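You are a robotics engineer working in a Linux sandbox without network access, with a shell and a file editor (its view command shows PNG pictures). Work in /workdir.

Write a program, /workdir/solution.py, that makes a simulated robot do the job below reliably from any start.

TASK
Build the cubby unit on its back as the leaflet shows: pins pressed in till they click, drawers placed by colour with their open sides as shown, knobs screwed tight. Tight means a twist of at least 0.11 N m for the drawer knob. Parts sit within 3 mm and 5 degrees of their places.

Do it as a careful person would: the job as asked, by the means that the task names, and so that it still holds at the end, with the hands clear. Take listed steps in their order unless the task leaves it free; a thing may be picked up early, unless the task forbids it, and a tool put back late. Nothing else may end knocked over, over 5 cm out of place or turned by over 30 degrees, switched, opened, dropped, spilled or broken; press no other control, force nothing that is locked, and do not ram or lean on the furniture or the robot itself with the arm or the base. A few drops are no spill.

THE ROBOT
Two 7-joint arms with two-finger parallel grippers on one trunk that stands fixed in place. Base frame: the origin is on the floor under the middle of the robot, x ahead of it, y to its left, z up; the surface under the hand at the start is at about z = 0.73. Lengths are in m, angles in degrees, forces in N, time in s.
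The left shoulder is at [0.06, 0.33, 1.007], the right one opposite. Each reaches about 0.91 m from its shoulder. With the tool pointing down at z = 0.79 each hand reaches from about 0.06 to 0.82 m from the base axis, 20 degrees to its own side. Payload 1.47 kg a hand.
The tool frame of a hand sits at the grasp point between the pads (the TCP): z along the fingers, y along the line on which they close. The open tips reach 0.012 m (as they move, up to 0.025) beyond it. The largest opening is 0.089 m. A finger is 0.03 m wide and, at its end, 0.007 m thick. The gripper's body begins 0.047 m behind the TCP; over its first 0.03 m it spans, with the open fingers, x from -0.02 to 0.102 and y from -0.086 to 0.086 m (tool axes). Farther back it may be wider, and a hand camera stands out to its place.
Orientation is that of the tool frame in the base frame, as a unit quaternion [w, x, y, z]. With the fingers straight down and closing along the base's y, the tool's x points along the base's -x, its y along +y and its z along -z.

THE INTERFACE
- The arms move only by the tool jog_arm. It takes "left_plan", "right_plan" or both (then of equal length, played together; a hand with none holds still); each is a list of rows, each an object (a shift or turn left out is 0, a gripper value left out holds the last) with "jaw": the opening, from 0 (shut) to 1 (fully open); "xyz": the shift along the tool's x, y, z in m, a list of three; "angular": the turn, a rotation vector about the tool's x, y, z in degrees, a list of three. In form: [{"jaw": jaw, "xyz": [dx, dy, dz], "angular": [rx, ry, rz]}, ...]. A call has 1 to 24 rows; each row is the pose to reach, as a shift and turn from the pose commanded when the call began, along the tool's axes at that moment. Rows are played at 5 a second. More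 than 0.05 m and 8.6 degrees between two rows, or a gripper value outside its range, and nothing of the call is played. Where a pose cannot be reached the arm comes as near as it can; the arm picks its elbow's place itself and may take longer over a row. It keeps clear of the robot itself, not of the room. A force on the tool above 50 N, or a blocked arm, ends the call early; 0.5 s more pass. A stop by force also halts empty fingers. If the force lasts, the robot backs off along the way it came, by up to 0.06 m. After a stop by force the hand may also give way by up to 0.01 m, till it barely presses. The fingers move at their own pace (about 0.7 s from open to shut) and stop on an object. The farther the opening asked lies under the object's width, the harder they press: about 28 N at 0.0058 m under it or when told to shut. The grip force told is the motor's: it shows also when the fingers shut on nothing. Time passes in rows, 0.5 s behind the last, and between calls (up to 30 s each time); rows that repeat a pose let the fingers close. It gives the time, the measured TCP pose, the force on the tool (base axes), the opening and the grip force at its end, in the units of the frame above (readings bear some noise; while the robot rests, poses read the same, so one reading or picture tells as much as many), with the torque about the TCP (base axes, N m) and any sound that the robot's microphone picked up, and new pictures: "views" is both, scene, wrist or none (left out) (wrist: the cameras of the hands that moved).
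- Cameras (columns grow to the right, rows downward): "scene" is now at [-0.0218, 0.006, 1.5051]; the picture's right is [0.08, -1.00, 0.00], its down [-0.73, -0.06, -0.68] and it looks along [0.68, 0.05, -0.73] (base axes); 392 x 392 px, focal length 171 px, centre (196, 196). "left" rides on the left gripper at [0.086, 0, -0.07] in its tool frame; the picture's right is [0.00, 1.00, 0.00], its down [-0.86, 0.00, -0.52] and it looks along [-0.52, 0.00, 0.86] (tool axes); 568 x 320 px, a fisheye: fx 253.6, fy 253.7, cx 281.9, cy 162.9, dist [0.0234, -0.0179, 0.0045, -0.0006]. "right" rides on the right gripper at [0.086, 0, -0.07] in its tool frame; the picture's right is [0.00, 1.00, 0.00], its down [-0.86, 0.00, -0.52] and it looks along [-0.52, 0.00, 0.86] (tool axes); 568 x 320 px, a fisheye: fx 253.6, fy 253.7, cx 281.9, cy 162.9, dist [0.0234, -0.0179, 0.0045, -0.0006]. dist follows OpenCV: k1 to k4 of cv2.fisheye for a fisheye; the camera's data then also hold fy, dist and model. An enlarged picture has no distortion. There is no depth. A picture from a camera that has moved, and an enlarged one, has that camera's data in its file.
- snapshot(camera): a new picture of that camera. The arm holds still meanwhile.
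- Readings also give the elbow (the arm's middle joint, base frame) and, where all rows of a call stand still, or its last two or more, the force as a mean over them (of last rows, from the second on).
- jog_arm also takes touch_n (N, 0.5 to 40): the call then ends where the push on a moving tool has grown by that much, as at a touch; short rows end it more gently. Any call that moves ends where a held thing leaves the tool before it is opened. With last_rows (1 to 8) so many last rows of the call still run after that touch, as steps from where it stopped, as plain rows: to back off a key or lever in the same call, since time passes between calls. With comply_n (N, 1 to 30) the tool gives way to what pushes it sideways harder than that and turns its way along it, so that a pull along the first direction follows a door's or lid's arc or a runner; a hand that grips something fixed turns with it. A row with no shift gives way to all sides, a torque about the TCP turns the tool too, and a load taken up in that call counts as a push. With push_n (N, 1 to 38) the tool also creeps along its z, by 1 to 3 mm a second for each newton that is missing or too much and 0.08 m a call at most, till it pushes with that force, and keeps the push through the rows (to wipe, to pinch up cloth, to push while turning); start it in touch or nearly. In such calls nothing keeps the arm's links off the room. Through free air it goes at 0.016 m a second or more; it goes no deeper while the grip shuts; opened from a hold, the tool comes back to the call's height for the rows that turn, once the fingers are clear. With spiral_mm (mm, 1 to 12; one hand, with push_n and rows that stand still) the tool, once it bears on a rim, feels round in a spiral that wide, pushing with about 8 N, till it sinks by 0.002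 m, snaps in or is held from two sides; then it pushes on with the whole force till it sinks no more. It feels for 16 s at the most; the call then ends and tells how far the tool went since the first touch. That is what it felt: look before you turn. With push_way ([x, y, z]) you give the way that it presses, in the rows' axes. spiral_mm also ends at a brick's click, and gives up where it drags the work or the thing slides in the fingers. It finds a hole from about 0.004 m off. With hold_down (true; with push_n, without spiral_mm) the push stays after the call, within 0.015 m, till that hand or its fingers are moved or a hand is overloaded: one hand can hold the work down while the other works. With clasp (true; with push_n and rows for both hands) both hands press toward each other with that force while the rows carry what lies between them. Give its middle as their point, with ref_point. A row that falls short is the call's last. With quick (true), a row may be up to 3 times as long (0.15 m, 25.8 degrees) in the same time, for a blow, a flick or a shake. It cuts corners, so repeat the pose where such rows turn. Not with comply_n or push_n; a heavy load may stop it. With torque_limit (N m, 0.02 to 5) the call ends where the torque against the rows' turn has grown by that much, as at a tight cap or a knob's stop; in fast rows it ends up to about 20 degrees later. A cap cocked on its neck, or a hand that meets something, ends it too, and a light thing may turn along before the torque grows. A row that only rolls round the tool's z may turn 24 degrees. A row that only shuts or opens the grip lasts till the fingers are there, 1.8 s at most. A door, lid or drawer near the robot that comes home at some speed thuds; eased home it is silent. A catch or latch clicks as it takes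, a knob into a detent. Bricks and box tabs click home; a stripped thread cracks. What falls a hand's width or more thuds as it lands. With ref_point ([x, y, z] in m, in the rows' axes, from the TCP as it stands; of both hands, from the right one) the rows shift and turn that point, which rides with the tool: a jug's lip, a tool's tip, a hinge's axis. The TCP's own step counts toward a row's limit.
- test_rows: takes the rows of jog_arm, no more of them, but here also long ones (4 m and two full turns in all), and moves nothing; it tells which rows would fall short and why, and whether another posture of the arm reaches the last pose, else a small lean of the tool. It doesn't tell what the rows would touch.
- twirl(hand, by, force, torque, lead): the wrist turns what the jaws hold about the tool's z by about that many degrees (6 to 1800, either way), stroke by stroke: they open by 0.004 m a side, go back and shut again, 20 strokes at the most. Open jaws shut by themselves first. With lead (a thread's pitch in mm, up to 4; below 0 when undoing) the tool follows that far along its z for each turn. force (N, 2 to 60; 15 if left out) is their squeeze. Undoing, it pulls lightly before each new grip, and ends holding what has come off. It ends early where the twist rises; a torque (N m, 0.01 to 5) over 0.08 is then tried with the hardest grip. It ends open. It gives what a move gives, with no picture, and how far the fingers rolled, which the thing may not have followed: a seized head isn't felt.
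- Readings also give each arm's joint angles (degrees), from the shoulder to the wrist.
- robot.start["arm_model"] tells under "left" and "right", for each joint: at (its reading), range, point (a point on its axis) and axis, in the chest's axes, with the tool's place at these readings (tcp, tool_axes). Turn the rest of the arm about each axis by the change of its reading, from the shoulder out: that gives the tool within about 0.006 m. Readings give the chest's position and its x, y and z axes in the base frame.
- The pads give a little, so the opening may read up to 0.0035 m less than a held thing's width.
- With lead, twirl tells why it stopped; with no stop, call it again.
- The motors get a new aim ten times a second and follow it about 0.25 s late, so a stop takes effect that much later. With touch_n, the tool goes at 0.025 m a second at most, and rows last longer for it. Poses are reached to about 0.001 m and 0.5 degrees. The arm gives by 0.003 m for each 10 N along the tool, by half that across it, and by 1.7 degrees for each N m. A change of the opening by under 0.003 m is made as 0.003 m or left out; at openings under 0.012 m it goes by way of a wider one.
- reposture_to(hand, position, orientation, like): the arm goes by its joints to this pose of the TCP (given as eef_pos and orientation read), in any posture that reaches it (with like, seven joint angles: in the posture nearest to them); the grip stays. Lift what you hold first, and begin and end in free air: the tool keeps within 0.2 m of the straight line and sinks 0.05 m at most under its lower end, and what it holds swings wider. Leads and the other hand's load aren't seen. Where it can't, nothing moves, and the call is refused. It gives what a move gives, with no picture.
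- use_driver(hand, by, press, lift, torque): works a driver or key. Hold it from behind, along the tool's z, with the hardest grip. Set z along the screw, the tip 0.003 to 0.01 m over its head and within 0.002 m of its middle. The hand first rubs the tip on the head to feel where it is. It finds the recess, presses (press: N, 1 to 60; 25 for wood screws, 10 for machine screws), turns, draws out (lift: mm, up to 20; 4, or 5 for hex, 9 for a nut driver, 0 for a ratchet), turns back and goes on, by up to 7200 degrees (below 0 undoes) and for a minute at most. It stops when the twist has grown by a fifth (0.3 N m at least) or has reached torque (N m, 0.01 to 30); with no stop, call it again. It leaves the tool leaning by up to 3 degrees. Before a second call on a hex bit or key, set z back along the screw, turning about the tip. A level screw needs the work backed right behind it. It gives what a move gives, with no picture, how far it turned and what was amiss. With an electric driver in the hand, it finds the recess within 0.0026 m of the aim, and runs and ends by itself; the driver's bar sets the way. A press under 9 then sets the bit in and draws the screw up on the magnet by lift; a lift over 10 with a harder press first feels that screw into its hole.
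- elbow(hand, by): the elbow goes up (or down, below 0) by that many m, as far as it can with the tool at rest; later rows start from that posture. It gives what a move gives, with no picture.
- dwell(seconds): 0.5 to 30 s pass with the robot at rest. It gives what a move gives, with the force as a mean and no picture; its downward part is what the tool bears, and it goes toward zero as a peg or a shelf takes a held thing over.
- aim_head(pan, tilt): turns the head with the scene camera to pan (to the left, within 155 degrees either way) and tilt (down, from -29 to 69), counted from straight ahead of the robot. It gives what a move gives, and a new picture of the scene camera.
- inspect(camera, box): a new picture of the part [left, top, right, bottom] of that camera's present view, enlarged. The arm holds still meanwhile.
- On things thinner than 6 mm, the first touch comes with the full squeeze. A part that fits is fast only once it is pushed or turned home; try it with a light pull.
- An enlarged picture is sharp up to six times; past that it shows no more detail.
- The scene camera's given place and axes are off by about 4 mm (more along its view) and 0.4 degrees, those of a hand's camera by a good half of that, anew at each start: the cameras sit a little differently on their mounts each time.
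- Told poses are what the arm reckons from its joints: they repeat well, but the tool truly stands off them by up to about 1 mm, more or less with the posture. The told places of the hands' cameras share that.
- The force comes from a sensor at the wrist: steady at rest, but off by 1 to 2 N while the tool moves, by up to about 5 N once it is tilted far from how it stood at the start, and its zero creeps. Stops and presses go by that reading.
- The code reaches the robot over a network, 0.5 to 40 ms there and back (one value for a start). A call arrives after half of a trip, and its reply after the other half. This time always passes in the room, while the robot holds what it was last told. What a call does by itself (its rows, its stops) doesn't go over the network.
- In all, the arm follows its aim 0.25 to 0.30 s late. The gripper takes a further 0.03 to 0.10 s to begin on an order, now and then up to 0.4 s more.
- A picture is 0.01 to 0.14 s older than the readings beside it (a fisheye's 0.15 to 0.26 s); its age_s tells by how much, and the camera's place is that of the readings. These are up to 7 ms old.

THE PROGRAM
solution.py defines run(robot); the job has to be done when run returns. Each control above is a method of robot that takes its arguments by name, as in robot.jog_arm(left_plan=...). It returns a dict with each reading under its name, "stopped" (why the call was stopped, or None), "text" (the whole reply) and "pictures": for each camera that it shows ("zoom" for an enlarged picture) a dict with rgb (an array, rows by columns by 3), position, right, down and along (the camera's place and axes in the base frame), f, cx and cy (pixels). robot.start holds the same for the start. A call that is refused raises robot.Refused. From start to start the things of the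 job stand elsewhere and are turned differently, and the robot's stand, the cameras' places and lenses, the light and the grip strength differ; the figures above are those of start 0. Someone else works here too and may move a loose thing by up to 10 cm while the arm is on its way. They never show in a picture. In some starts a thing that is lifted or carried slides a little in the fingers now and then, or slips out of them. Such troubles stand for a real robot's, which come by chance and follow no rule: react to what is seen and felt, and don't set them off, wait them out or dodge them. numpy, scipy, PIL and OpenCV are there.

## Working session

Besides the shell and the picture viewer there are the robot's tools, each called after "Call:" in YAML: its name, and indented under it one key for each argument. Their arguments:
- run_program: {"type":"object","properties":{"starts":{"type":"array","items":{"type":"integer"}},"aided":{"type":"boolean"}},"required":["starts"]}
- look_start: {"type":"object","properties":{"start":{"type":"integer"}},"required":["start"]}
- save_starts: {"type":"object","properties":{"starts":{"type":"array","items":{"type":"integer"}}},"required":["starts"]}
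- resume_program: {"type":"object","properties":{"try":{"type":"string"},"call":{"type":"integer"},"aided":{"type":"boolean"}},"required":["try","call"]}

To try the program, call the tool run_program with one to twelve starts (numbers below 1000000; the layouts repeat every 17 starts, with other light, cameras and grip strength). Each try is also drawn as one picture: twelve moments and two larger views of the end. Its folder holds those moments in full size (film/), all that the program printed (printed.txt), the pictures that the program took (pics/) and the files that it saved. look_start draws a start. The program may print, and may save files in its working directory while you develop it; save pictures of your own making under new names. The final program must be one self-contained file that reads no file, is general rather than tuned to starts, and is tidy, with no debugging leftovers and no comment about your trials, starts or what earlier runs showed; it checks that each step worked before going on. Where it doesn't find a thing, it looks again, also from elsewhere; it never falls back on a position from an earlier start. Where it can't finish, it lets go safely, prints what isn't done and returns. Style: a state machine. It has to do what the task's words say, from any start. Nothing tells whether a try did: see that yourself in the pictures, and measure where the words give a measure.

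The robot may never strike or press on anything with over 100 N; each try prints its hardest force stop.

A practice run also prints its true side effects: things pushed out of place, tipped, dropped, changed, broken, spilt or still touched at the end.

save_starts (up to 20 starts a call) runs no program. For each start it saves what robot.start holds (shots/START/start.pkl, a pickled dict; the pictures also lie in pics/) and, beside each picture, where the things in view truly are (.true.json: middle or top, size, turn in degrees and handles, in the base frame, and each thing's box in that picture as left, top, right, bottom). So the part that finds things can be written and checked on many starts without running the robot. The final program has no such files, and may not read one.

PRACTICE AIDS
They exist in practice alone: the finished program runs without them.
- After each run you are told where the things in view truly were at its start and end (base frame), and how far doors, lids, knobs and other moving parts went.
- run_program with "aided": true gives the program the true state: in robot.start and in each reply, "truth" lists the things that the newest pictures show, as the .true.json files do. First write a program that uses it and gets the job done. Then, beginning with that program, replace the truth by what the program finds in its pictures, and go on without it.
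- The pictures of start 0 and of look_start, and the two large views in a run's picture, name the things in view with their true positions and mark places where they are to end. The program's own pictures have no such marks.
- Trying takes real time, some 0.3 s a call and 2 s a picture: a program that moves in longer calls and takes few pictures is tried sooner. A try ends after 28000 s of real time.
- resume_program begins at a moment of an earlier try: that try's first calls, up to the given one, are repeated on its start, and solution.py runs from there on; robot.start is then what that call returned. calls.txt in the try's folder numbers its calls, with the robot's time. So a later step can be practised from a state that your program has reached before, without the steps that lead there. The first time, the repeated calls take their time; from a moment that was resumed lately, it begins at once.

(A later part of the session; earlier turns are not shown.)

```bash
cd /workdir; cat parts/20_rig.py
```

```text
# ---------------------------------------------------------------- arms

FULL_OPENING = 0.0888
CAMERA = np.array([0.086, 0, -0.07])
FINGERS_DOWN = turn(Y, 180)


def tip_length(opening):
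    """How far the finger tips reach beyond the TCP."""
    return np.interp(opening, [0, 0.0137, 0.0268, 0.04, 0.0532, 0.0708, FULL_OPENING],
                     [0.0243, 0.0255, 0.0254, 0.0242, 0.0227, 0.0186, 0.0124])


def fingers(opening, widest=None):
    """The room that the fingers take between two openings, in the tool frame."""
    widest = widest or opening
    inner, outer, tip, root = opening / 2, widest / 2, tip_length(opening), tip_length(widest) - 0.04
    one = np.array([(-0.015, 0.015, inner, outer + 0.007, root, tip),
                    (-0.009, 0.009, inner + 0.007, outer + 0.0145, root, tip - 0.008),
                    (-0.014, 0.014, inner + 0.003, outer + 0.021, root - 0.016, tip - 0.04),
                    (-0.014, 0.014, inner + 0.003, outer + 0.04, root - 0.045, tip - 0.052)])
    return Solids.of(*one, *(one * [1, 1, -1, -1, 1, 1]))


PALM = Solids.of((-0.028, 0.028, -0.054, 0.054, -0.1, -0.045))
HAND = PALM + Solids.of((-0.04, 0.04, -0.054, 0.054, -0.2, -0.1), (-0.065, 0.065, -0.065, 0.065, -0.31, -0.2),
                        (-0.057, -0.03, -0.02, 0.02, -0.12, -0.076), (0.07, 0.104, -0.018, 0.018, -0.1, -0.055),
                        (0.03, 0.09, -0.008, 0.008, -0.125, -0.085))


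class Rig:
    """The robot, its newest readings and its two arms."""

    def __init__(self, robot):
        self.robot = robot
        self.readings = dict(robot.start)
        self.arms = [Arm(self, side) for side in ('left', 'right')]

    def call(self, tool, **arguments):
        try:
            reply = getattr(self.robot, tool)(**arguments)
        except self.robot.Refused as refusal:
            raise Trouble(f'{tool} was refused: {refusal}') from refusal
        self.readings.update(reply)
        return reply

    def other(self, arm):
        return self.arms[arm is self.arms[0]]


class Arm:
    """One arm. It keeps track of the commanded pose, from which the rows count."""

    def __init__(self, rig, side):
        self.rig, self.side = rig, side
        model = rig.readings['arm_model'][side]
        points, tool_z = np.array(model['point']), np.array(model['tool_axes'][2])
        wrist_to_tcp = np.array(model['tcp']) - points[5]
        self.shoulder = points[0] + rig.readings['chest position']
        self.length = norm(points[3] - points[0]) + norm(points[4] - points[3])
        self.hand_length = wrist_to_tcp @ tool_z
        self.wrist_offset = norm(np.cross(wrist_to_tcp, tool_z))
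        self.roll_sense = -np.sign(np.dot(model['axis'][6], tool_z))
        self.outward = np.sign(self.shoulder[1])
        self.aim = self.pose
        self.mishaps = []

    def reading(self, name):
        return self.rig.readings[f'{self.side}_{name}']

    @property
    def pose(self):
        pose = shift(self.reading('eef_pos'))
        pose[:3, :3] = Rotation.from_quat(np.roll(self.reading('orientation'), -1)).as_matrix()
        return pose

    @property
    def opening(self):
        return self.reading('grip_width')

    @property
    def roll(self):
        """The last joint's angle, counted like the hand's turn about the vertical."""
        return self.roll_sense * self.reading('joint angles')[6]

    @property
    def wound_up(self):
        """Whether the shoulder has drifted far from the posture with the elbow on top."""
        return abs(self.reading('joint angles')[2]) > 55

    @property
    def solids(self):
        """The room that the arm takes, with the limbs drawn generously."""
        joints = [self.shoulder, np.array(self.reading('elbow')), self.wrist(self.pose)]
        limbs = sum(Solids.rod(0.125, -0.08, norm(end - start) + 0.08).at(frame(start, X + Y, end - start))
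                    for start, end in zip(joints, joints[1:]))
        return limbs + (HAND + fingers(self.opening)).at(self.pose)

    def wrist(self, poses):
        return poses[..., :3, 3] - self.hand_length * poses[..., :3, 2]

    def outreach(self, poses):
        return bearing(self.wrist(poses) - self.shoulder)

    def roll_for(self, poses, near=0.0):
        """The roll of the wrist that poses roughly take."""
        x, z = poses[..., :3, 0], poses[..., :3, 2]
        heading = bearing(x + x[..., 2:] * (z - Z) / np.maximum(1 - z[..., 2:], 1e-6))
        return near + wrapped(heading - self.outreach(poses) - near)

    def effort(self, poses):
        """How awkward poses are for this arm; infinite where they are out of reach."""
        tool_z, to_wrist = poses[..., :3, 2], self.wrist(poses) - self.shoulder
        aside = norm(np.cross(to_wrist, tool_z), axis=-1)
        slack = self.length - np.hypot((to_wrist * tool_z).sum(-1), aside - self.wrist_offset)
        roll = abs(self.roll_for(poses))
        effort = (np.maximum(0, 0.05 - slack) * 50 + np.maximum(0, roll - 115) / 15
                  + np.maximum(0, 0.24 - norm(to_wrist, axis=-1)) * 30 + (angle_between(-Z, tool_z) / 28) ** 2
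                  + np.maximum(0, -self.outward * to_wrist[..., 1] - 0.4) * 12
                  + np.maximum(0, 0.3 - norm(self.wrist(poses)[..., :2], axis=-1)) * 60)
        for pose in self.mishaps:
            effort = effort + 8 * np.exp(-(apart(poses, pose, lever=0.15) / 0.11) ** 2)
        return np.where((slack < 0.008) | (roll > 155), np.inf, effort)

    def path(self, goals, step=0.048, degrees=8.3):
        """Rows along straight lines through the goals; the wrist turns the way that it is free to."""
        def lean(pose):
            return unit(np.cross(-Z, pose[:3, 2])) * angle_between(-Z, pose[:3, 2])

        rows, last = [], self.aim
        roll = self.roll_for(last, self.roll)
        for goal in goals:
            next_roll = self.roll_for(goal, roll if norm(rotvec(inv(last) @ goal)) < 15 else 0)
            start, end = last[:3, 3], goal[:3, 3]
            heading = roll + self.outreach(last)
            swing = next_roll - roll + wrapped(self.outreach(goal) - self.outreach(last))
            count = int(np.ceil(max(norm(end - start) / step, 1e-6,
                                    1.1 * np.hypot(swing, norm(lean(goal) - lean(last))) / degrees)))
            for share in np.arange(1, count + 1) / count:
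                rows.append(shift(start + share * (end - start)) @ turn(lean(last) + share * (lean(goal) - lean(last)))
                            @ turn(Z, heading + share * swing + 180) @ FINGERS_DOWN)
            last, roll = goal, next_roll
        return rows

    def plan(self, poses, opening=None):
        """The rows for these poses, as far as they stay within three quarters of a turn."""
        rows, last = [], np.zeros(3)
        for step in inv(self.aim) @ np.array(poses):
            last = min((rotvec(step) - whole * unit(rotvec(step)) for whole in (0, 360)),
                       key=lambda angles: norm(angles - last))
            if norm(last) > 270:
                break
            rows.append({'xyz': step[:3, 3].tolist(), 'angular': last.tolist()})
            if opening is not None:
                rows[-1]['jaw'] = float(np.clip(opening / FULL_OPENING, 0, 1))
        return {f'{self.side}_plan': rows}

    def play(self, poses, opening=None, **options):
        """Plays rows until they end or a stop comes, and gives the last reply."""
        while True:
            batch, poses = poses[:20], poses[20:]
            reply = self.rig.call('jog_arm', **self.plan(batch, opening), **options)
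            if "on the row's line" in (reply['stopped'] or ''):
                way = unit(batch[-1][:3, 3] - self.aim[:3, 3])
                self.aim = shift(way * (way @ (self.pose[:3, 3] - self.aim[:3, 3]))) @ self.aim
            else:
                self.aim = self.pose if reply['stopped'] else batch[-1]
            if reply['stopped'] or not poses:
                return reply

    def shortfall(self, goals):
        """The first pose on the way through these goals that the arm would not get to, if any."""
        poses = self.path(goals, step=0.3, degrees=45)[:17]
        found = re.search(r'fall short: row (\d+)', self.rig.call('test_rows', **self.plan(poses))['text'])
        return poses[int(found[1]) - 1] if found else None

    def move(self, *goals, opening=None, settle=0):
        """Goes through the goals in free air, with a beat at each corner, and learns how far its aim is off."""
        way = [pose for goal in goals[:-1] for pose in (goal, goal)] + [goals[-1]] * (1 + settle)
        for _ in range(2):
            distance = apart(self.aim, goals[-1])
            reply = self.play(self.path(way), opening)
            lag, way = inv(goals[-1]) @ self.pose, [goals[-1]] * 2
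            if reply['stopped']:
                break
            share = min(0.35 + 3 * distance + 150 * norm(lag[:3, 3]), 0.9)
            self.aim = goals[-1] @ shift(share * lag[:3, 3]) @ turn(rotvec(lag), 0.5 * share)
            if norm(lag[:3, 3]) < 0.004:
                return
        raise Trouble(f'the {self.side} hand did not get there: {reply["stopped"] or "it fell short"}')

    def reposture(self, goal):
        """Goes to a pose high up, with the elbow on top."""
        quaternion = np.roll(Rotation.from_matrix(goal[:3, :3]).as_quat(), 1)
        like = np.array([-self.outward * self.outreach(goal), 0, 0, 110, 0, 70, self.roll_sense * self.roll_for(goal)])
        self.rig.call('reposture_to', hand=self.side, position=goal[:3, 3].tolist(), orientation=quaternion.tolist(),
                      like=like.tolist())
        self.aim = self.pose

    def feel(self, goal, force, step=0.005):
        """Creeps to the goal and stops at a touch."""
        return self.play(self.path([goal], step=step), touch_n=force)

    def jaws(self, opening):
        return self.play([self.aim], opening)

    def twirl(self, **options):
        reply = self.rig.call('twirl', hand=self.side, **options)
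        self.aim = self.pose
        return reply
```

```bash
cd /workdir; cat parts/50_job.py
```

```text
# ---------------------------------------------------------------- the job

class State(Enum):
    FIND_KIT = auto()
    READ_LEAFLET = auto()
    CALIBRATE = auto()
    SURVEY = auto()
    CHOOSE = auto()
    PICK = auto()
    ROUTE = auto()
    SET_DOWN = auto()
    HAND_OVER = auto()
    FIT = auto()
    FASTEN = auto()
    CHECK = auto()
    RECOVER = auto()
    REVIEW = auto()
    FINISH = auto()
    DONE = auto()


AREAS = [(-0.13, -0.29), (0.09, -0.29), (-0.03, 0.29), (-0.1, 0), (-0.14, -0.4), (-0.16, -0.2), (0.13, -0.44),
         (0.13, 0), (0.13, 0.3), (-0.17, 0.3), (0, 0.5), (0, -0.58)]
AREA_REACH = 0.16
PATIENCE = 8
KNOB_PITCH, KNOB_TORQUE = 1.0, 0.16
PRESS_FORCE = 28
HOVER = 0.03
IN_HAND = np.array([0.005, 0.002, 0.005, 0.5, 6, 0.5])
PECKS = 0.0012 * np.array([(0, 0, 0), (0, 0, 0), (1, 0, 0), (-1, 0, 0), (0, 1, 0), (0, -1, 0),
                           (1.3, 1.3, 0), (-1.3, -1.3, 0), (1.3, -1.3, 0), (-1.3, 1.3, 0)])
Hold = namedtuple('Hold', 'arm part grasp')


class Job:
    """The state machine. Each state is the method of the same name, and gives the next state."""

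    def __init__(self, robot):
        self.rig = Rig(robot)
        self.eyes = Eyes(self.rig)
        self.world = self.step = self.hold = self.routes = self.leg = self.hint = self.watcher = self.trouble = None
        self.arm = self.rig.arms[0]
        self.holding = False
        self.troubles = Counter()
        self.vain_surveys = 0

    def run(self):
        state = State.FIND_KIT
        while state is not State.DONE:
            try:
                state = getattr(self, state.name.lower())()
            except Trouble as trouble:
                print(f'{state.name}: {trouble}')
                self.trouble = trouble
                self.troubles[self.step] += 1
                state = State.RECOVER if self.troubles[self.step] < PATIENCE else State.FINISH

    # ------------------------------------------------------------ getting about

    def park(self, arm):
        home = shift(0.3, 0.5 * arm.outward, 1.08) @ turn(Z, 180 + 35 * arm.outward) @ FINGERS_DOWN
        if apart(arm.aim, home) > 0.01:
            self.go(arm, home, FULL_OPENING)

    def travel(self, arm, goal, opening=None, onward=()):
        """Takes one hand to the goal, with the other out of its way."""
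        self.watcher = None
        self.park(self.rig.other(arm))
        self.arm = arm
        self.go(arm, goal, opening, onward)

    def go(self, arm, goal, opening=None, onward=()):
        """Takes a hand and its load up, over everything and down to the goal, from where it is to go onward."""
        laden = self.holding and self.hold.arm is arm
        body = HAND + fingers(min(arm.opening, opening or 1), max(arm.opening, opening or 0))
        if laden:
            body += self.hold.part.solids.at(inv(self.hold.part.pose @ self.hold.grasp))

        def way(height):
            return [raised(pose, max(0, height - pose[2, 3])) for pose in (arm.aim, goal)]

        height = min(arm.aim[2, 3], goal[2, 3])
        while self.world and height < 1.15:
            first, last = way(height)
            across = np.array([first, *arm.path([first, last])[len(arm.path([first])):]])
            if body.gaps(across, self.world.obstacles(laden and self.hold.part), horizon=0.02).min() > 0.016:
                break
            height += 0.015
        if arm.wound_up and not laden or arm.shortfall([*way(height), goal, *onward]) is not None:
            arm.play(arm.path(way(height + 0.06)[:1]))
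            for pose in way(height + 0.06):
                with suppress(Trouble):
                    arm.reposture(pose)
                missed = arm.shortfall([*way(height), goal, *onward])
                if missed is None:
                    break
            else:
                arm.mishaps.append(min([goal, *onward], key=lambda pose: apart(pose, missed, lever=0.15)))
                raise OutOfReach(f'the {arm.side} arm cannot get there')
        first, last = way(height)
        if apart(first, arm.aim) > 0.001 and opening is not None:
            arm.move(first)
        corners = [pose for pose, end in ((first, arm.aim), (last, goal)) if apart(pose, end) > 0.001]
        arm.move(*corners, goal, opening=opening, settle=1)

    def descend(self, arm, tool, free):
        """Goes along the fingers to a pose, by feel over the last stretch."""
        arm.move(tool @ shift(0, 0, -free))
        if arm.feel(tool, 10)['stopped'] and norm(arm.pose[:3, 3] - tool[:3, 3]) > 0.003:
            arm.mishaps.append(tool)
            raise Trouble('the fingers met something on their way')

    def withdraw(self, arm, opening=None):
        """Lets go, and backs away along the fingers."""
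        self.holding = False
        if opening:
            arm.jaws(opening)
        arm.move(arm.aim @ shift(0, 0, -STANDOFF), settle=1)

    # ------------------------------------------------------------ looking

    def viewpoints(self, arm, point, azimuths, slants, distances, *more_solids):
        """The poses from which a hand may look at a point, and what each costs."""
        choices = np.array(list(itertools.product(azimuths, slants, distances)))
        poses = np.array([viewpoint(point, *choice) for choice in choices])
        solids = sum([self.world.obstacles(), *more_solids])
        gaps = (HAND + fingers(FULL_OPENING)).gaps(poses, solids, horizon=0.04)
        return poses, (arm.effort(poses) + crowding(gaps - 0.028) + abs(choices[:, 1] - slants[0]) / 12
                       + 10 * abs(choices[:, 2] - distances[0]))

    def views_of(self, arm, point, radius, rolls):
        """Pictures of a point from several sides with one hand; sides that it does not get to are left out."""
        views = []
        for roll in rolls:
            poses, costs = self.viewpoints(arm, point, [bearing(point - arm.shoulder) + roll],
                                           range(30, -41, -10), (0.32, 0.27))
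            if np.isfinite(costs.min()):
                with suppress(OutOfReach):
                    self.travel(arm, poses[costs.argmin()], FULL_OPENING)
                    views.append(self.eyes.picture(arm, point, radius))
        return views

    def watch(self):
        """Brings the free hand to where it sees the held part from aside, face on and from the robot's side."""
        arm, part, grasp = self.hold
        watcher, pose = self.rig.other(arm), arm.pose @ inv(grasp)
        middle, points = apply(pose, part.shape.middle), apply(pose, part.shape.sketch.point)
        for _ in range(2):
            poses, costs = self.viewpoints(watcher, middle - 0.03 * Z, range(0, 360, 15), (60, 50, 40),
                                           (0.3, 0.36, 0.42), arm.solids)
            eyes = (poses @ [*CAMERA, 1])[:, :3]
            sights = unit((middle - eyes) * [1, 1, 0])
            costs += (6 * (1 - abs(sights @ arm.pose[:3, 1])) + [6 * arm.solids.hide(eye, points).mean() for eye in eyes]
                      + (part.shape in DRAWERS.values()) * 12 * np.maximum(0, 0.6 - sights[:, 0]))
            costs[watcher.outward * (eyes - middle)[:, 1] < 0.15] = np.inf
            if np.isfinite(costs.min()):
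                with suppress(OutOfReach):
                    self.go(watcher, poses[costs.argmin()], FULL_OPENING)
                    self.watcher = watcher
                    return

    def look_round(self, centre, least):
        """Brings the knowledge of one area up to date from the nearer hand and from the head."""
        arm = min(self.rig.arms, key=lambda arm: norm(arm.shoulder - centre))
        rolls = np.array([-110, 0, 110]) * arm.outward + (0, 25, -25)[self.vain_surveys % 3]
        views = self.views_of(arm, centre, 0.21, rolls)
        self.park(arm)
        views.append(self.eyes.picture(None, centre, 0.21))
        if len(views) > 1:
            self.world.update(views, centre, AREA_REACH, least)

    def close_look(self, part, *arms):
        """Pictures of a part from where these hands are, or from the head for None."""
        radius = 0.6 * norm(np.subtract(*part.solids[:1].bounds())) + 0.03
        return [self.eyes.picture(arm, part.middle, radius) for arm in arms]

    def look_at_place(self, part):
        """Pictures of a part over the unit from the hand and from aside, in line with the unit as the hand sees it."""
        point = (part.middle + self.step.target[:3, 3]) / 2
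        radius = max(0.6 * norm(part.shape.size) + 0.03, 0.09)
        views = [self.eyes.picture(arm, point, radius) for arm in (self.arm, self.watcher)]
        self.world.align(views)
        return views

    def check_hold(self):
        """Makes sure that the part is still held."""
        arm, part, grasp = self.hold
        if not self.grips():
            raise Trouble(f'the {part.shape.name} is no longer held')
        part.pose, part.slack = arm.pose @ inv(grasp), IN_HAND

    def measure_hold(self, views):
        """Finds how the part sits in the fingers."""
        arm, part, _ = self.hold
        self.world.confirm(part, views, axes=arm.pose, least=0)
        self.hold = Hold(arm, part, inv(part.pose) @ arm.pose)

    def nearest_grasp(self):
        return apart(self.hold.grasp, grasps_of(self.hold.part.shape).tool).argmin()

    @property
    def width(self):
        return grasps_of(self.hold.part.shape).width[self.nearest_grasp()]

    def grips(self):
        return abs(self.hold.arm.opening - self.width) < 0.0045

    # ------------------------------------------------------------ states

    def find_kit(self):
        """Finds the back panel from the head."""
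        for arm in self.rig.arms:
            self.park(arm)
        if self.troubles[None]:
            self.eyes.turn_head((0, 25, -25)[self.troubles[None] % 3])
        level = TABLE_HEIGHT - TABLE_LEVEL
        view = self.eyes.picture(None, np.array([0.55, 0, level]), 0.36)
        spots = np.array([shift(x, y, level) for x in np.arange(0.3, 0.8, 0.012) for y in np.arange(-0.3, 0.3, 0.012)])
        poses = np.concatenate([spots @ turn(Z, degrees) for degrees in range(-40, 41, 8)])
        origin = climb(PANEL, poses, [view], 2 * sliding(PANEL))[0]
        self.world = World(origin)
        if match(PANEL, origin, [view], FURNITURE.at(origin)) < 0.25:
            raise Trouble('the back panel is not in sight')
        return State.READ_LEAFLET

    def read_leaflet(self):
        """Finds the leaflet on its stand, and reads the drawers' colours from its view from above."""
        world = self.world
        views = [self.eyes.picture(None, apply(world.origin, (0.26, 0.03, 0.1)), 0.32)]
        sloped = turn(Y, -60) @ shift(LEAFLET.size[0] / 2, 0, 0)
        poses = np.array([world.origin @ shift(x, y, TABLE_LEVEL + 0.003) @ turn(Z, degrees) @ sloped
                          for x in np.arange(0.14, 0.27, 0.012) for y in np.arange(-0.15, 0.2, 0.012)
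                          for degrees in range(-24, 25, 3)])
        slack, solids = 2.5 * sliding(LEAFLET), FURNITURE.at(world.origin)
        pose = refine(LEAFLET, climb(LEAFLET, poses, views, slack)[0], views, solids, slack,
                      reaches=(0.008, 0.005, 0.003, 0.002))
        squares = np.array([[(-0.103 + 0.39 * x + dx, -0.101 + 0.39 * y + dy, 0) for dx in (-0.007, 0.007)
                             for dy in (-0.007, 0.007)] for x, y in CELLS])
        shown = {colour: views[0].colour_at(views[0].project(apply(pose, squares)), COLOURS.index(colour))[0].mean(1)
                 for colour in DRAWERS}
        colours = [max(DRAWERS, key=lambda colour: shown[colour][k]) for k in range(len(CELLS))]
        if len(set(colours)) < len(CELLS):
            raise Trouble('the leaflet cannot be read')
        world.props = [Solids.of((-0.1485, 0.1485, -0.212, 0.212, -0.15, 0.001)).at(pose)]
        world.colours = colours
        return State.CALIBRATE

    def calibrate(self):
        """Fits the back panel and the three cameras to each other."""
        world, origin = self.world, self.world.origin
        views = [self.eyes.picture(None, origin[:3, 3], 0.17)]
        for arm in self.rig.arms:
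            views += self.views_of(arm, origin[:3, 3], 0.19, arm.outward * np.array([-115, -10, 90]))
            for roll in arm.outward * np.array([120, 0, -120]):
                with suppress(OutOfReach):
                    self.travel(arm, shift(origin[:3, 3] + 0.06 * Z) @ turn(Z, arm.outreach(origin) + roll + 180)
                                @ FINGERS_DOWN)
                    views.append(self.eyes.picture(arm, origin[:3, 3], 0.1))
        world.origin = refine(PANEL, origin, views, FURNITURE.at(origin), sliding(PANEL) * [7, 7, 1, 1, 1, 3],
                              cameras=list(self.eyes.cameras.values()),
                              reaches=(0.012, 0.008, 0.005, 0.003, 0.002, 0.001, 0.001))
        for camera in self.eyes.cameras.values():
            own = [view for view in views if view.camera is camera]
            if not own or match(PANEL, world.origin, own, FURNITURE.at(world.origin)) < 0.35:
                raise Trouble('a camera does not show the back panel where the others do')
            camera.balance(own, apply(world.origin, [(x, y, 0) for x in (-0.07, 0, 0.07) for y in (-0.07, 0, 0.07)]))
        world.steps = leaflet_steps(world.origin, world.colours)
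        return State.SURVEY

    def survey(self):
        """Looks for what is missing: at first for everything, later for the part that is needed."""
        world, first = self.world, not self.world.parts
        areas = [apply(world.origin, (x, y, 0.02)) for x, y in AREAS]
        if self.hint is not None:
            areas = [np.array([*self.hint[:2], areas[0][2]]), *sorted(areas, key=lambda area: norm(area - self.hint))]
        self.hint = None
        for centre in areas:
            self.look_round(centre, least=max(0.35 - 0.03 * self.vain_surveys, 0.28))
            if not world.missing() or self.step and self.step.shape not in world.missing():
                self.vain_surveys = 0
                break
        else:
            self.vain_surveys += 1
        if first:
            world.add_racks()
        return State.CHOOSE

    def choose(self):
        """Takes up the first step that is not done, and plans a part's way for it."""
        self.step = step = next((step for step in self.world.steps if not step.done), None)
        if step is None:
            return State.REVIEW
        if step.part:
            return State.FASTEN
        arms, options = self.rig.arms, []
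        loose = self.world.loose(step.shape)
        entries = {part: strains(arms, part.shape, [part.pose], self.world.solids(part))[:, 0]
                   + grasps_of(part.shape).cost for part in list(filter(self.world.in_the_way, loose)) or loose}
        for part in sorted(entries, key=lambda part: entries[part].min()):
            if not options or min(options)[0] > DIRECT_ENOUGH + 2:
                routes = Routes(arms, self.world, step, part)
                options.append((*routes.best(entries[part]), len(options), routes))
        if not options or min(options)[0] == np.inf:
            self.hint = next((part.middle for part in entries), None)
            self.hold = None
            raise Trouble(f'there is no {step.shape.name} that a hand can take')
        _, a, n, _, self.routes = min(options)
        self.hold = Hold(arms[a], self.routes.part, self.routes.grasps.tool[n])
        return State.PICK

    def pick(self):
        """Looks at the part from just over it, takes it and lifts it."""
        (arm, part, grasp), width = self.hold, self.width
        tool = part.pose @ grasp
        release = self.routes.legs[self.rig.arms.index(arm)][self.nearest_grasp()].goal @ grasp
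        self.travel(arm, tool @ shift(0, 0, -STANDOFF), width + SPREAD,
                    onward=[tool, raised(tool, 0.15), raised(release, 0.1), release])
        planned = part.pose
        if not self.world.confirm(part, self.close_look(part, arm)):
            raise Trouble(f'the {part.shape.name} is not where it was')
        if part.shape.is_round:
            part.pose = frame(part.pose[:3, 3], planned[:3, 1], part.pose[:3, 2])
        if apart(part.pose, planned) > 0.01:
            return State.CHOOSE
        tool = part.pose @ grasp
        arm.move(tool @ shift(0, 0, -STANDOFF + 0.02))
        self.descend(arm, tool, free=0.04)
        arm.jaws(0)
        self.holding = self.grips()
        if not self.holding:
            arm.mishaps.append(tool)
            raise Trouble(f'the fingers missed the {part.shape.name}')
        if arm.feel(raised(arm.aim, 0.012), 8)['stopped']:
            self.holding = False
            raise Trouble(f'the {part.shape.name} did not come free')
        arm.move(raised(arm.aim, 0.075), settle=1)
        return State.ROUTE

    def route(self):
        """Finds the held part's next leg."""
        self.check_hold()
        a, n = self.rig.arms.index(self.hold.arm), self.nearest_grasp()
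        if self.routes is None or self.routes.legs[a][n].cost > 3 * DIRECT_ENOUGH:
            self.routes = Routes(self.rig.arms, self.world, self.step, self.hold.part)
            entry = np.full_like(self.routes.costs(), np.inf)
            entry[a, n] = 0
            self.routes.best(entry)
        self.leg, self.routes = self.routes.legs[a][n], None
        if self.leg.kind is None:
            raise Trouble(f'there is no way on for the {self.hold.part.shape.name}')
        return self.leg.kind

    def carry(self, height):
        """Brings the held part to a height over the goal of its leg."""
        tool = self.leg.goal @ self.hold.grasp
        self.travel(self.hold.arm, raised(tool, height), onward=[tool])
        self.check_hold()

    def line_up(self, goal):
        """Sets the held part squarely at a pose nearby, and tells how far aside or askew it was."""
        arm, part, grasp = self.hold
        if part.shape.is_round:
            goal = frame(goal[:3, 3], part.pose[:3, 1], goal[:3, 2])
        error = apart(raised(part.pose, goal[2, 3] - part.pose[2, 3]), goal)
        if error > 0.04:
            raise Trouble(f'the {part.shape.name} is held otherwise than planned')
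        arm.move(goal @ grasp, settle=1)
        self.check_hold()
        return error

    def set_down(self):
        """Sets the part on the mat, for a better grasp."""
        arm, part, _ = self.hold
        self.carry(HOVER)
        self.measure_hold(self.close_look(part, arm, None))
        self.line_up(raised(self.leg.goal, 0.012))
        arm.feel(raised(arm.aim, -0.018), 4, step=0.003)
        part.pose = arm.pose @ inv(self.hold.grasp)
        self.withdraw(arm, self.width + SPREAD)
        level = levelled(part.shape, part.pose, self.world.levels(part.middle))
        if level is None:
            self.world.forget(part)
            self.hint = part.middle
            return State.SURVEY
        part.pose, part.slack = level, sliding(part.shape)
        part.orient([], None)
        return State.CHOOSE

    def hand_over(self):
        """Passes the part to the other hand in the air."""
        giver, part, _ = self.hold
        taker, grasps, width = self.rig.other(giver), grasps_of(part.shape), self.width
        self.carry(0)
        self.measure_hold(self.close_look(part, giver, None))
        tool = part.pose @ grasps.tool[self.leg.grasp]
        self.go(taker, tool @ shift(0, 0, -STANDOFF - 0.02), grasps.width[self.leg.grasp] + SPREAD, onward=[tool])
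        self.world.confirm(part, self.close_look(part, taker, giver), axes=giver.pose)
        self.descend(taker, part.pose @ grasps.tool[self.leg.grasp], free=0.05)
        taker.jaws(0)
        if abs(taker.opening - grasps.width[self.leg.grasp]) > 0.0045:
            taker.jaws(grasps.width[self.leg.grasp] + SPREAD)
            taker.move(taker.aim @ shift(0, 0, -STANDOFF))
            raise Trouble('the other hand missed the part')
        self.hold, self.arm = Hold(taker, part, grasps.tool[self.leg.grasp]), taker
        giver.jaws(min(FULL_OPENING, width + SPREAD))
        giver.move(giver.aim @ shift(0, 0, -STANDOFF))
        return State.ROUTE

    def fit(self):
        """Lowers the part into its place by feel; where it meets a rim, it is aimed and set on anew."""
        (arm, part, _), step = self.hold, self.step
        release = inv(step.target) @ self.leg.goal
        depth = step.fit.entry + 0.006 - release[2, 3]
        self.carry(depth - 0.006 + HOVER)
        self.watch()
        for offset in PECKS:
            self.take_aim(raised(release, depth), offset)
            step.tried, start = True, arm.aim
            arm.feel(raised(start, -depth - 0.002 * (release[2, 3] < 0.001)), step.fit.force, step=0.003)
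            self.check_hold()
            left_over = part.pose[2, 3] - step.target[2, 3]
            if left_over < step.fit.engaged:
                break
            if arm.feel(start, 20)['stopped']:
                raise Trouble(f'the {part.shape.name} is stuck')
            self.check_hold()
        else:
            raise Trouble(f'the {part.shape.name} does not go in')
        step.part, step.fast = part, not part.shape.is_round and left_over < release[2, 3] + 0.002
        if part.shape is not KNOB:
            self.withdraw(arm, self.width + LET_GO)
        if not step.fast:
            return State.FASTEN
        part.pose = step.target
        return State.CHECK

    def take_aim(self, over, offset):
        """Lines the held part up over its place, and looks again as long as that takes much."""
        step = self.step
        for _ in range(3):
            views = self.look_at_place(self.hold.part)
            self.measure_hold(views)
            if step.on:
                step.on.part.slack = sliding(step.on.shape) / 2
                self.world.confirm(step.on.part, views)
            if self.line_up(shift(offset) @ step.target @ over) < 0.005:
                break

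    def fasten(self):
        """Screws a knob tight, or presses any other part home; a pin has to click."""
        step, part = self.step, self.step.part
        if part.shape is KNOB:
            self.screw(step, part)
        else:
            self.press_home(step, part)
        step.fast, part.pose = True, step.target
        return State.CHECK

    def from_above(self, part, tools, opening):
        """The arm and the pose among these that are handiest for working on a part."""
        room = crowding((HAND + fingers(opening)).gaps(tools, self.world.solids(part), 0.1 * Z))
        costs = np.array([np.maximum(arm.effort(tools), arm.effort(raised(tools, STANDOFF))) + room
                          + 5 * apart(tools, arm.aim) for arm in self.rig.arms])
        if costs.min() == np.inf:
            raise Trouble(f'no hand gets at the {part.shape.name}')
        a, k = np.unravel_index(costs.argmin(), costs.shape)
        return self.rig.arms[a], tools[k]

    def press_home(self, step, part):
        top = step.target[:3, 3] + (0.009 if part.shape in DRAWERS.values() else 0) * Z
        tools = np.array([shift(top + tip_length(0) * Z) @ turn(Z, degrees) @ FINGERS_DOWN
                          for degrees in range(0, 360, 10)])
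        arm, tool = self.from_above(part, tools, 0)
        self.travel(arm, raised(tool, step.fit.engaged + 0.012), 0, onward=[tool])
        reply = arm.feel(raised(tool, -0.016), PRESS_FORCE, step=0.003)
        left_over = arm.pose[2, 3] - tool[2, 3]
        arm.move(raised(arm.aim, 0.02))
        arm.move(raised(arm.aim, STANDOFF - 0.02), opening=FULL_OPENING, settle=1)
        if abs(left_over) > (0.004 if 'snap' in reply['text'] else 0.002):
            raise Trouble(f'the {part.shape.name} did not go home')

    def screw(self, step, part):
        arm = self.arm
        if not self.holding:
            grasp = turn(Y, 180) @ shift(0, 0, 0.015 - tip_length(0.024))
            arm, tool = self.from_above(part, np.array([shift(part.pose[:3, 3]) @ spin @ grasp
                                                        for spin in KNOB.symmetry]), 0.024 + SPREAD)
            self.travel(arm, raised(tool, 0.04), 0.024 + SPREAD, onward=[tool])
            self.descend(arm, tool, free=0.025)
        self.holding = False
        for _ in range(4):
            reply = arm.twirl(by=900, lead=KNOB_PITCH, torque=KNOB_TORQUE)
            if reply['stopped']:
                break
        self.withdraw(arm, 0.024 + SPREAD)
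        if 'torque asked for' not in (reply['stopped'] or ''):
            raise Trouble(f'the knob did not get tight: {reply["stopped"]}')

    def check(self):
        """Looks whether the part has come to its place."""
        step, part = self.step, self.step.part
        views = self.look_at_place(part)
        part.slack = anyhow(part.shape) / 2
        if not self.world.confirm(part, views, least=0.25) or not step.done:
            raise Trouble(f'the {part.shape.name} does not show in its place')
        part.pose = step.target
        return State.CHOOSE

    def recover(self):
        """Gets the hand clear after a trouble, and goes on from what is left."""
        arm, self.routes = self.arm, None
        if self.holding and self.grips():
            arm.feel(raised(arm.aim, np.clip(self.world.origin[2, 3] + 0.15 - arm.aim[2, 3], 0.002, 0.09)), 25)
            return State.ROUTE
        self.holding = False
        if self.world and arm.aim[2, 3] < self.world.origin[2, 3] + 0.13:
            arm.jaws(min(arm.opening + LET_GO, FULL_OPENING))
            arm.play(arm.path([arm.aim @ shift(0, 0, -0.05)], step=0.02))
        if not self.world or not self.world.steps:
            return State.FIND_KIT
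        if isinstance(self.trouble, OutOfReach):
            return State.CHOOSE
        part = self.step and (self.step.part or self.hold and self.hold.part)
        if part:
            self.hint = arm.pose[:3, 3] if arm.pose[2, 3] < 1 else part.middle
            self.world.forget(part)
        self.hold = None
        return State.SURVEY

    def review(self):
        """Looks the whole unit over from several sides."""
        self.look_round(apply(self.world.origin, (0, 0, 0.06)), least=0.36)
        if not all(step.done for step in self.world.steps):
            self.hold = None
            raise Trouble('the unit is not as the leaflet shows')
        return State.FINISH

    def finish(self):
        """Lets go of what is held, takes the hands away and tells what is not done."""
        try:
            if self.holding:
                self.hold.arm.feel(raised(self.hold.arm.aim, -0.3), 4)
                self.withdraw(self.hold.arm, self.width + LET_GO)
            for arm in self.rig.arms:
                self.park(arm)
        except Trouble as trouble:
            print(f'The hands could not be parked: {trouble}')
        steps = self.world.steps if self.world else []
        undone = [step.shape.name for step in steps if not step.done] if steps else ['everything']
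        print(f'Not done: {", ".join(undone)}.' if undone else 'The cubby unit is built.')
        return State.DONE


def run(robot):
    Job(robot).run()
```

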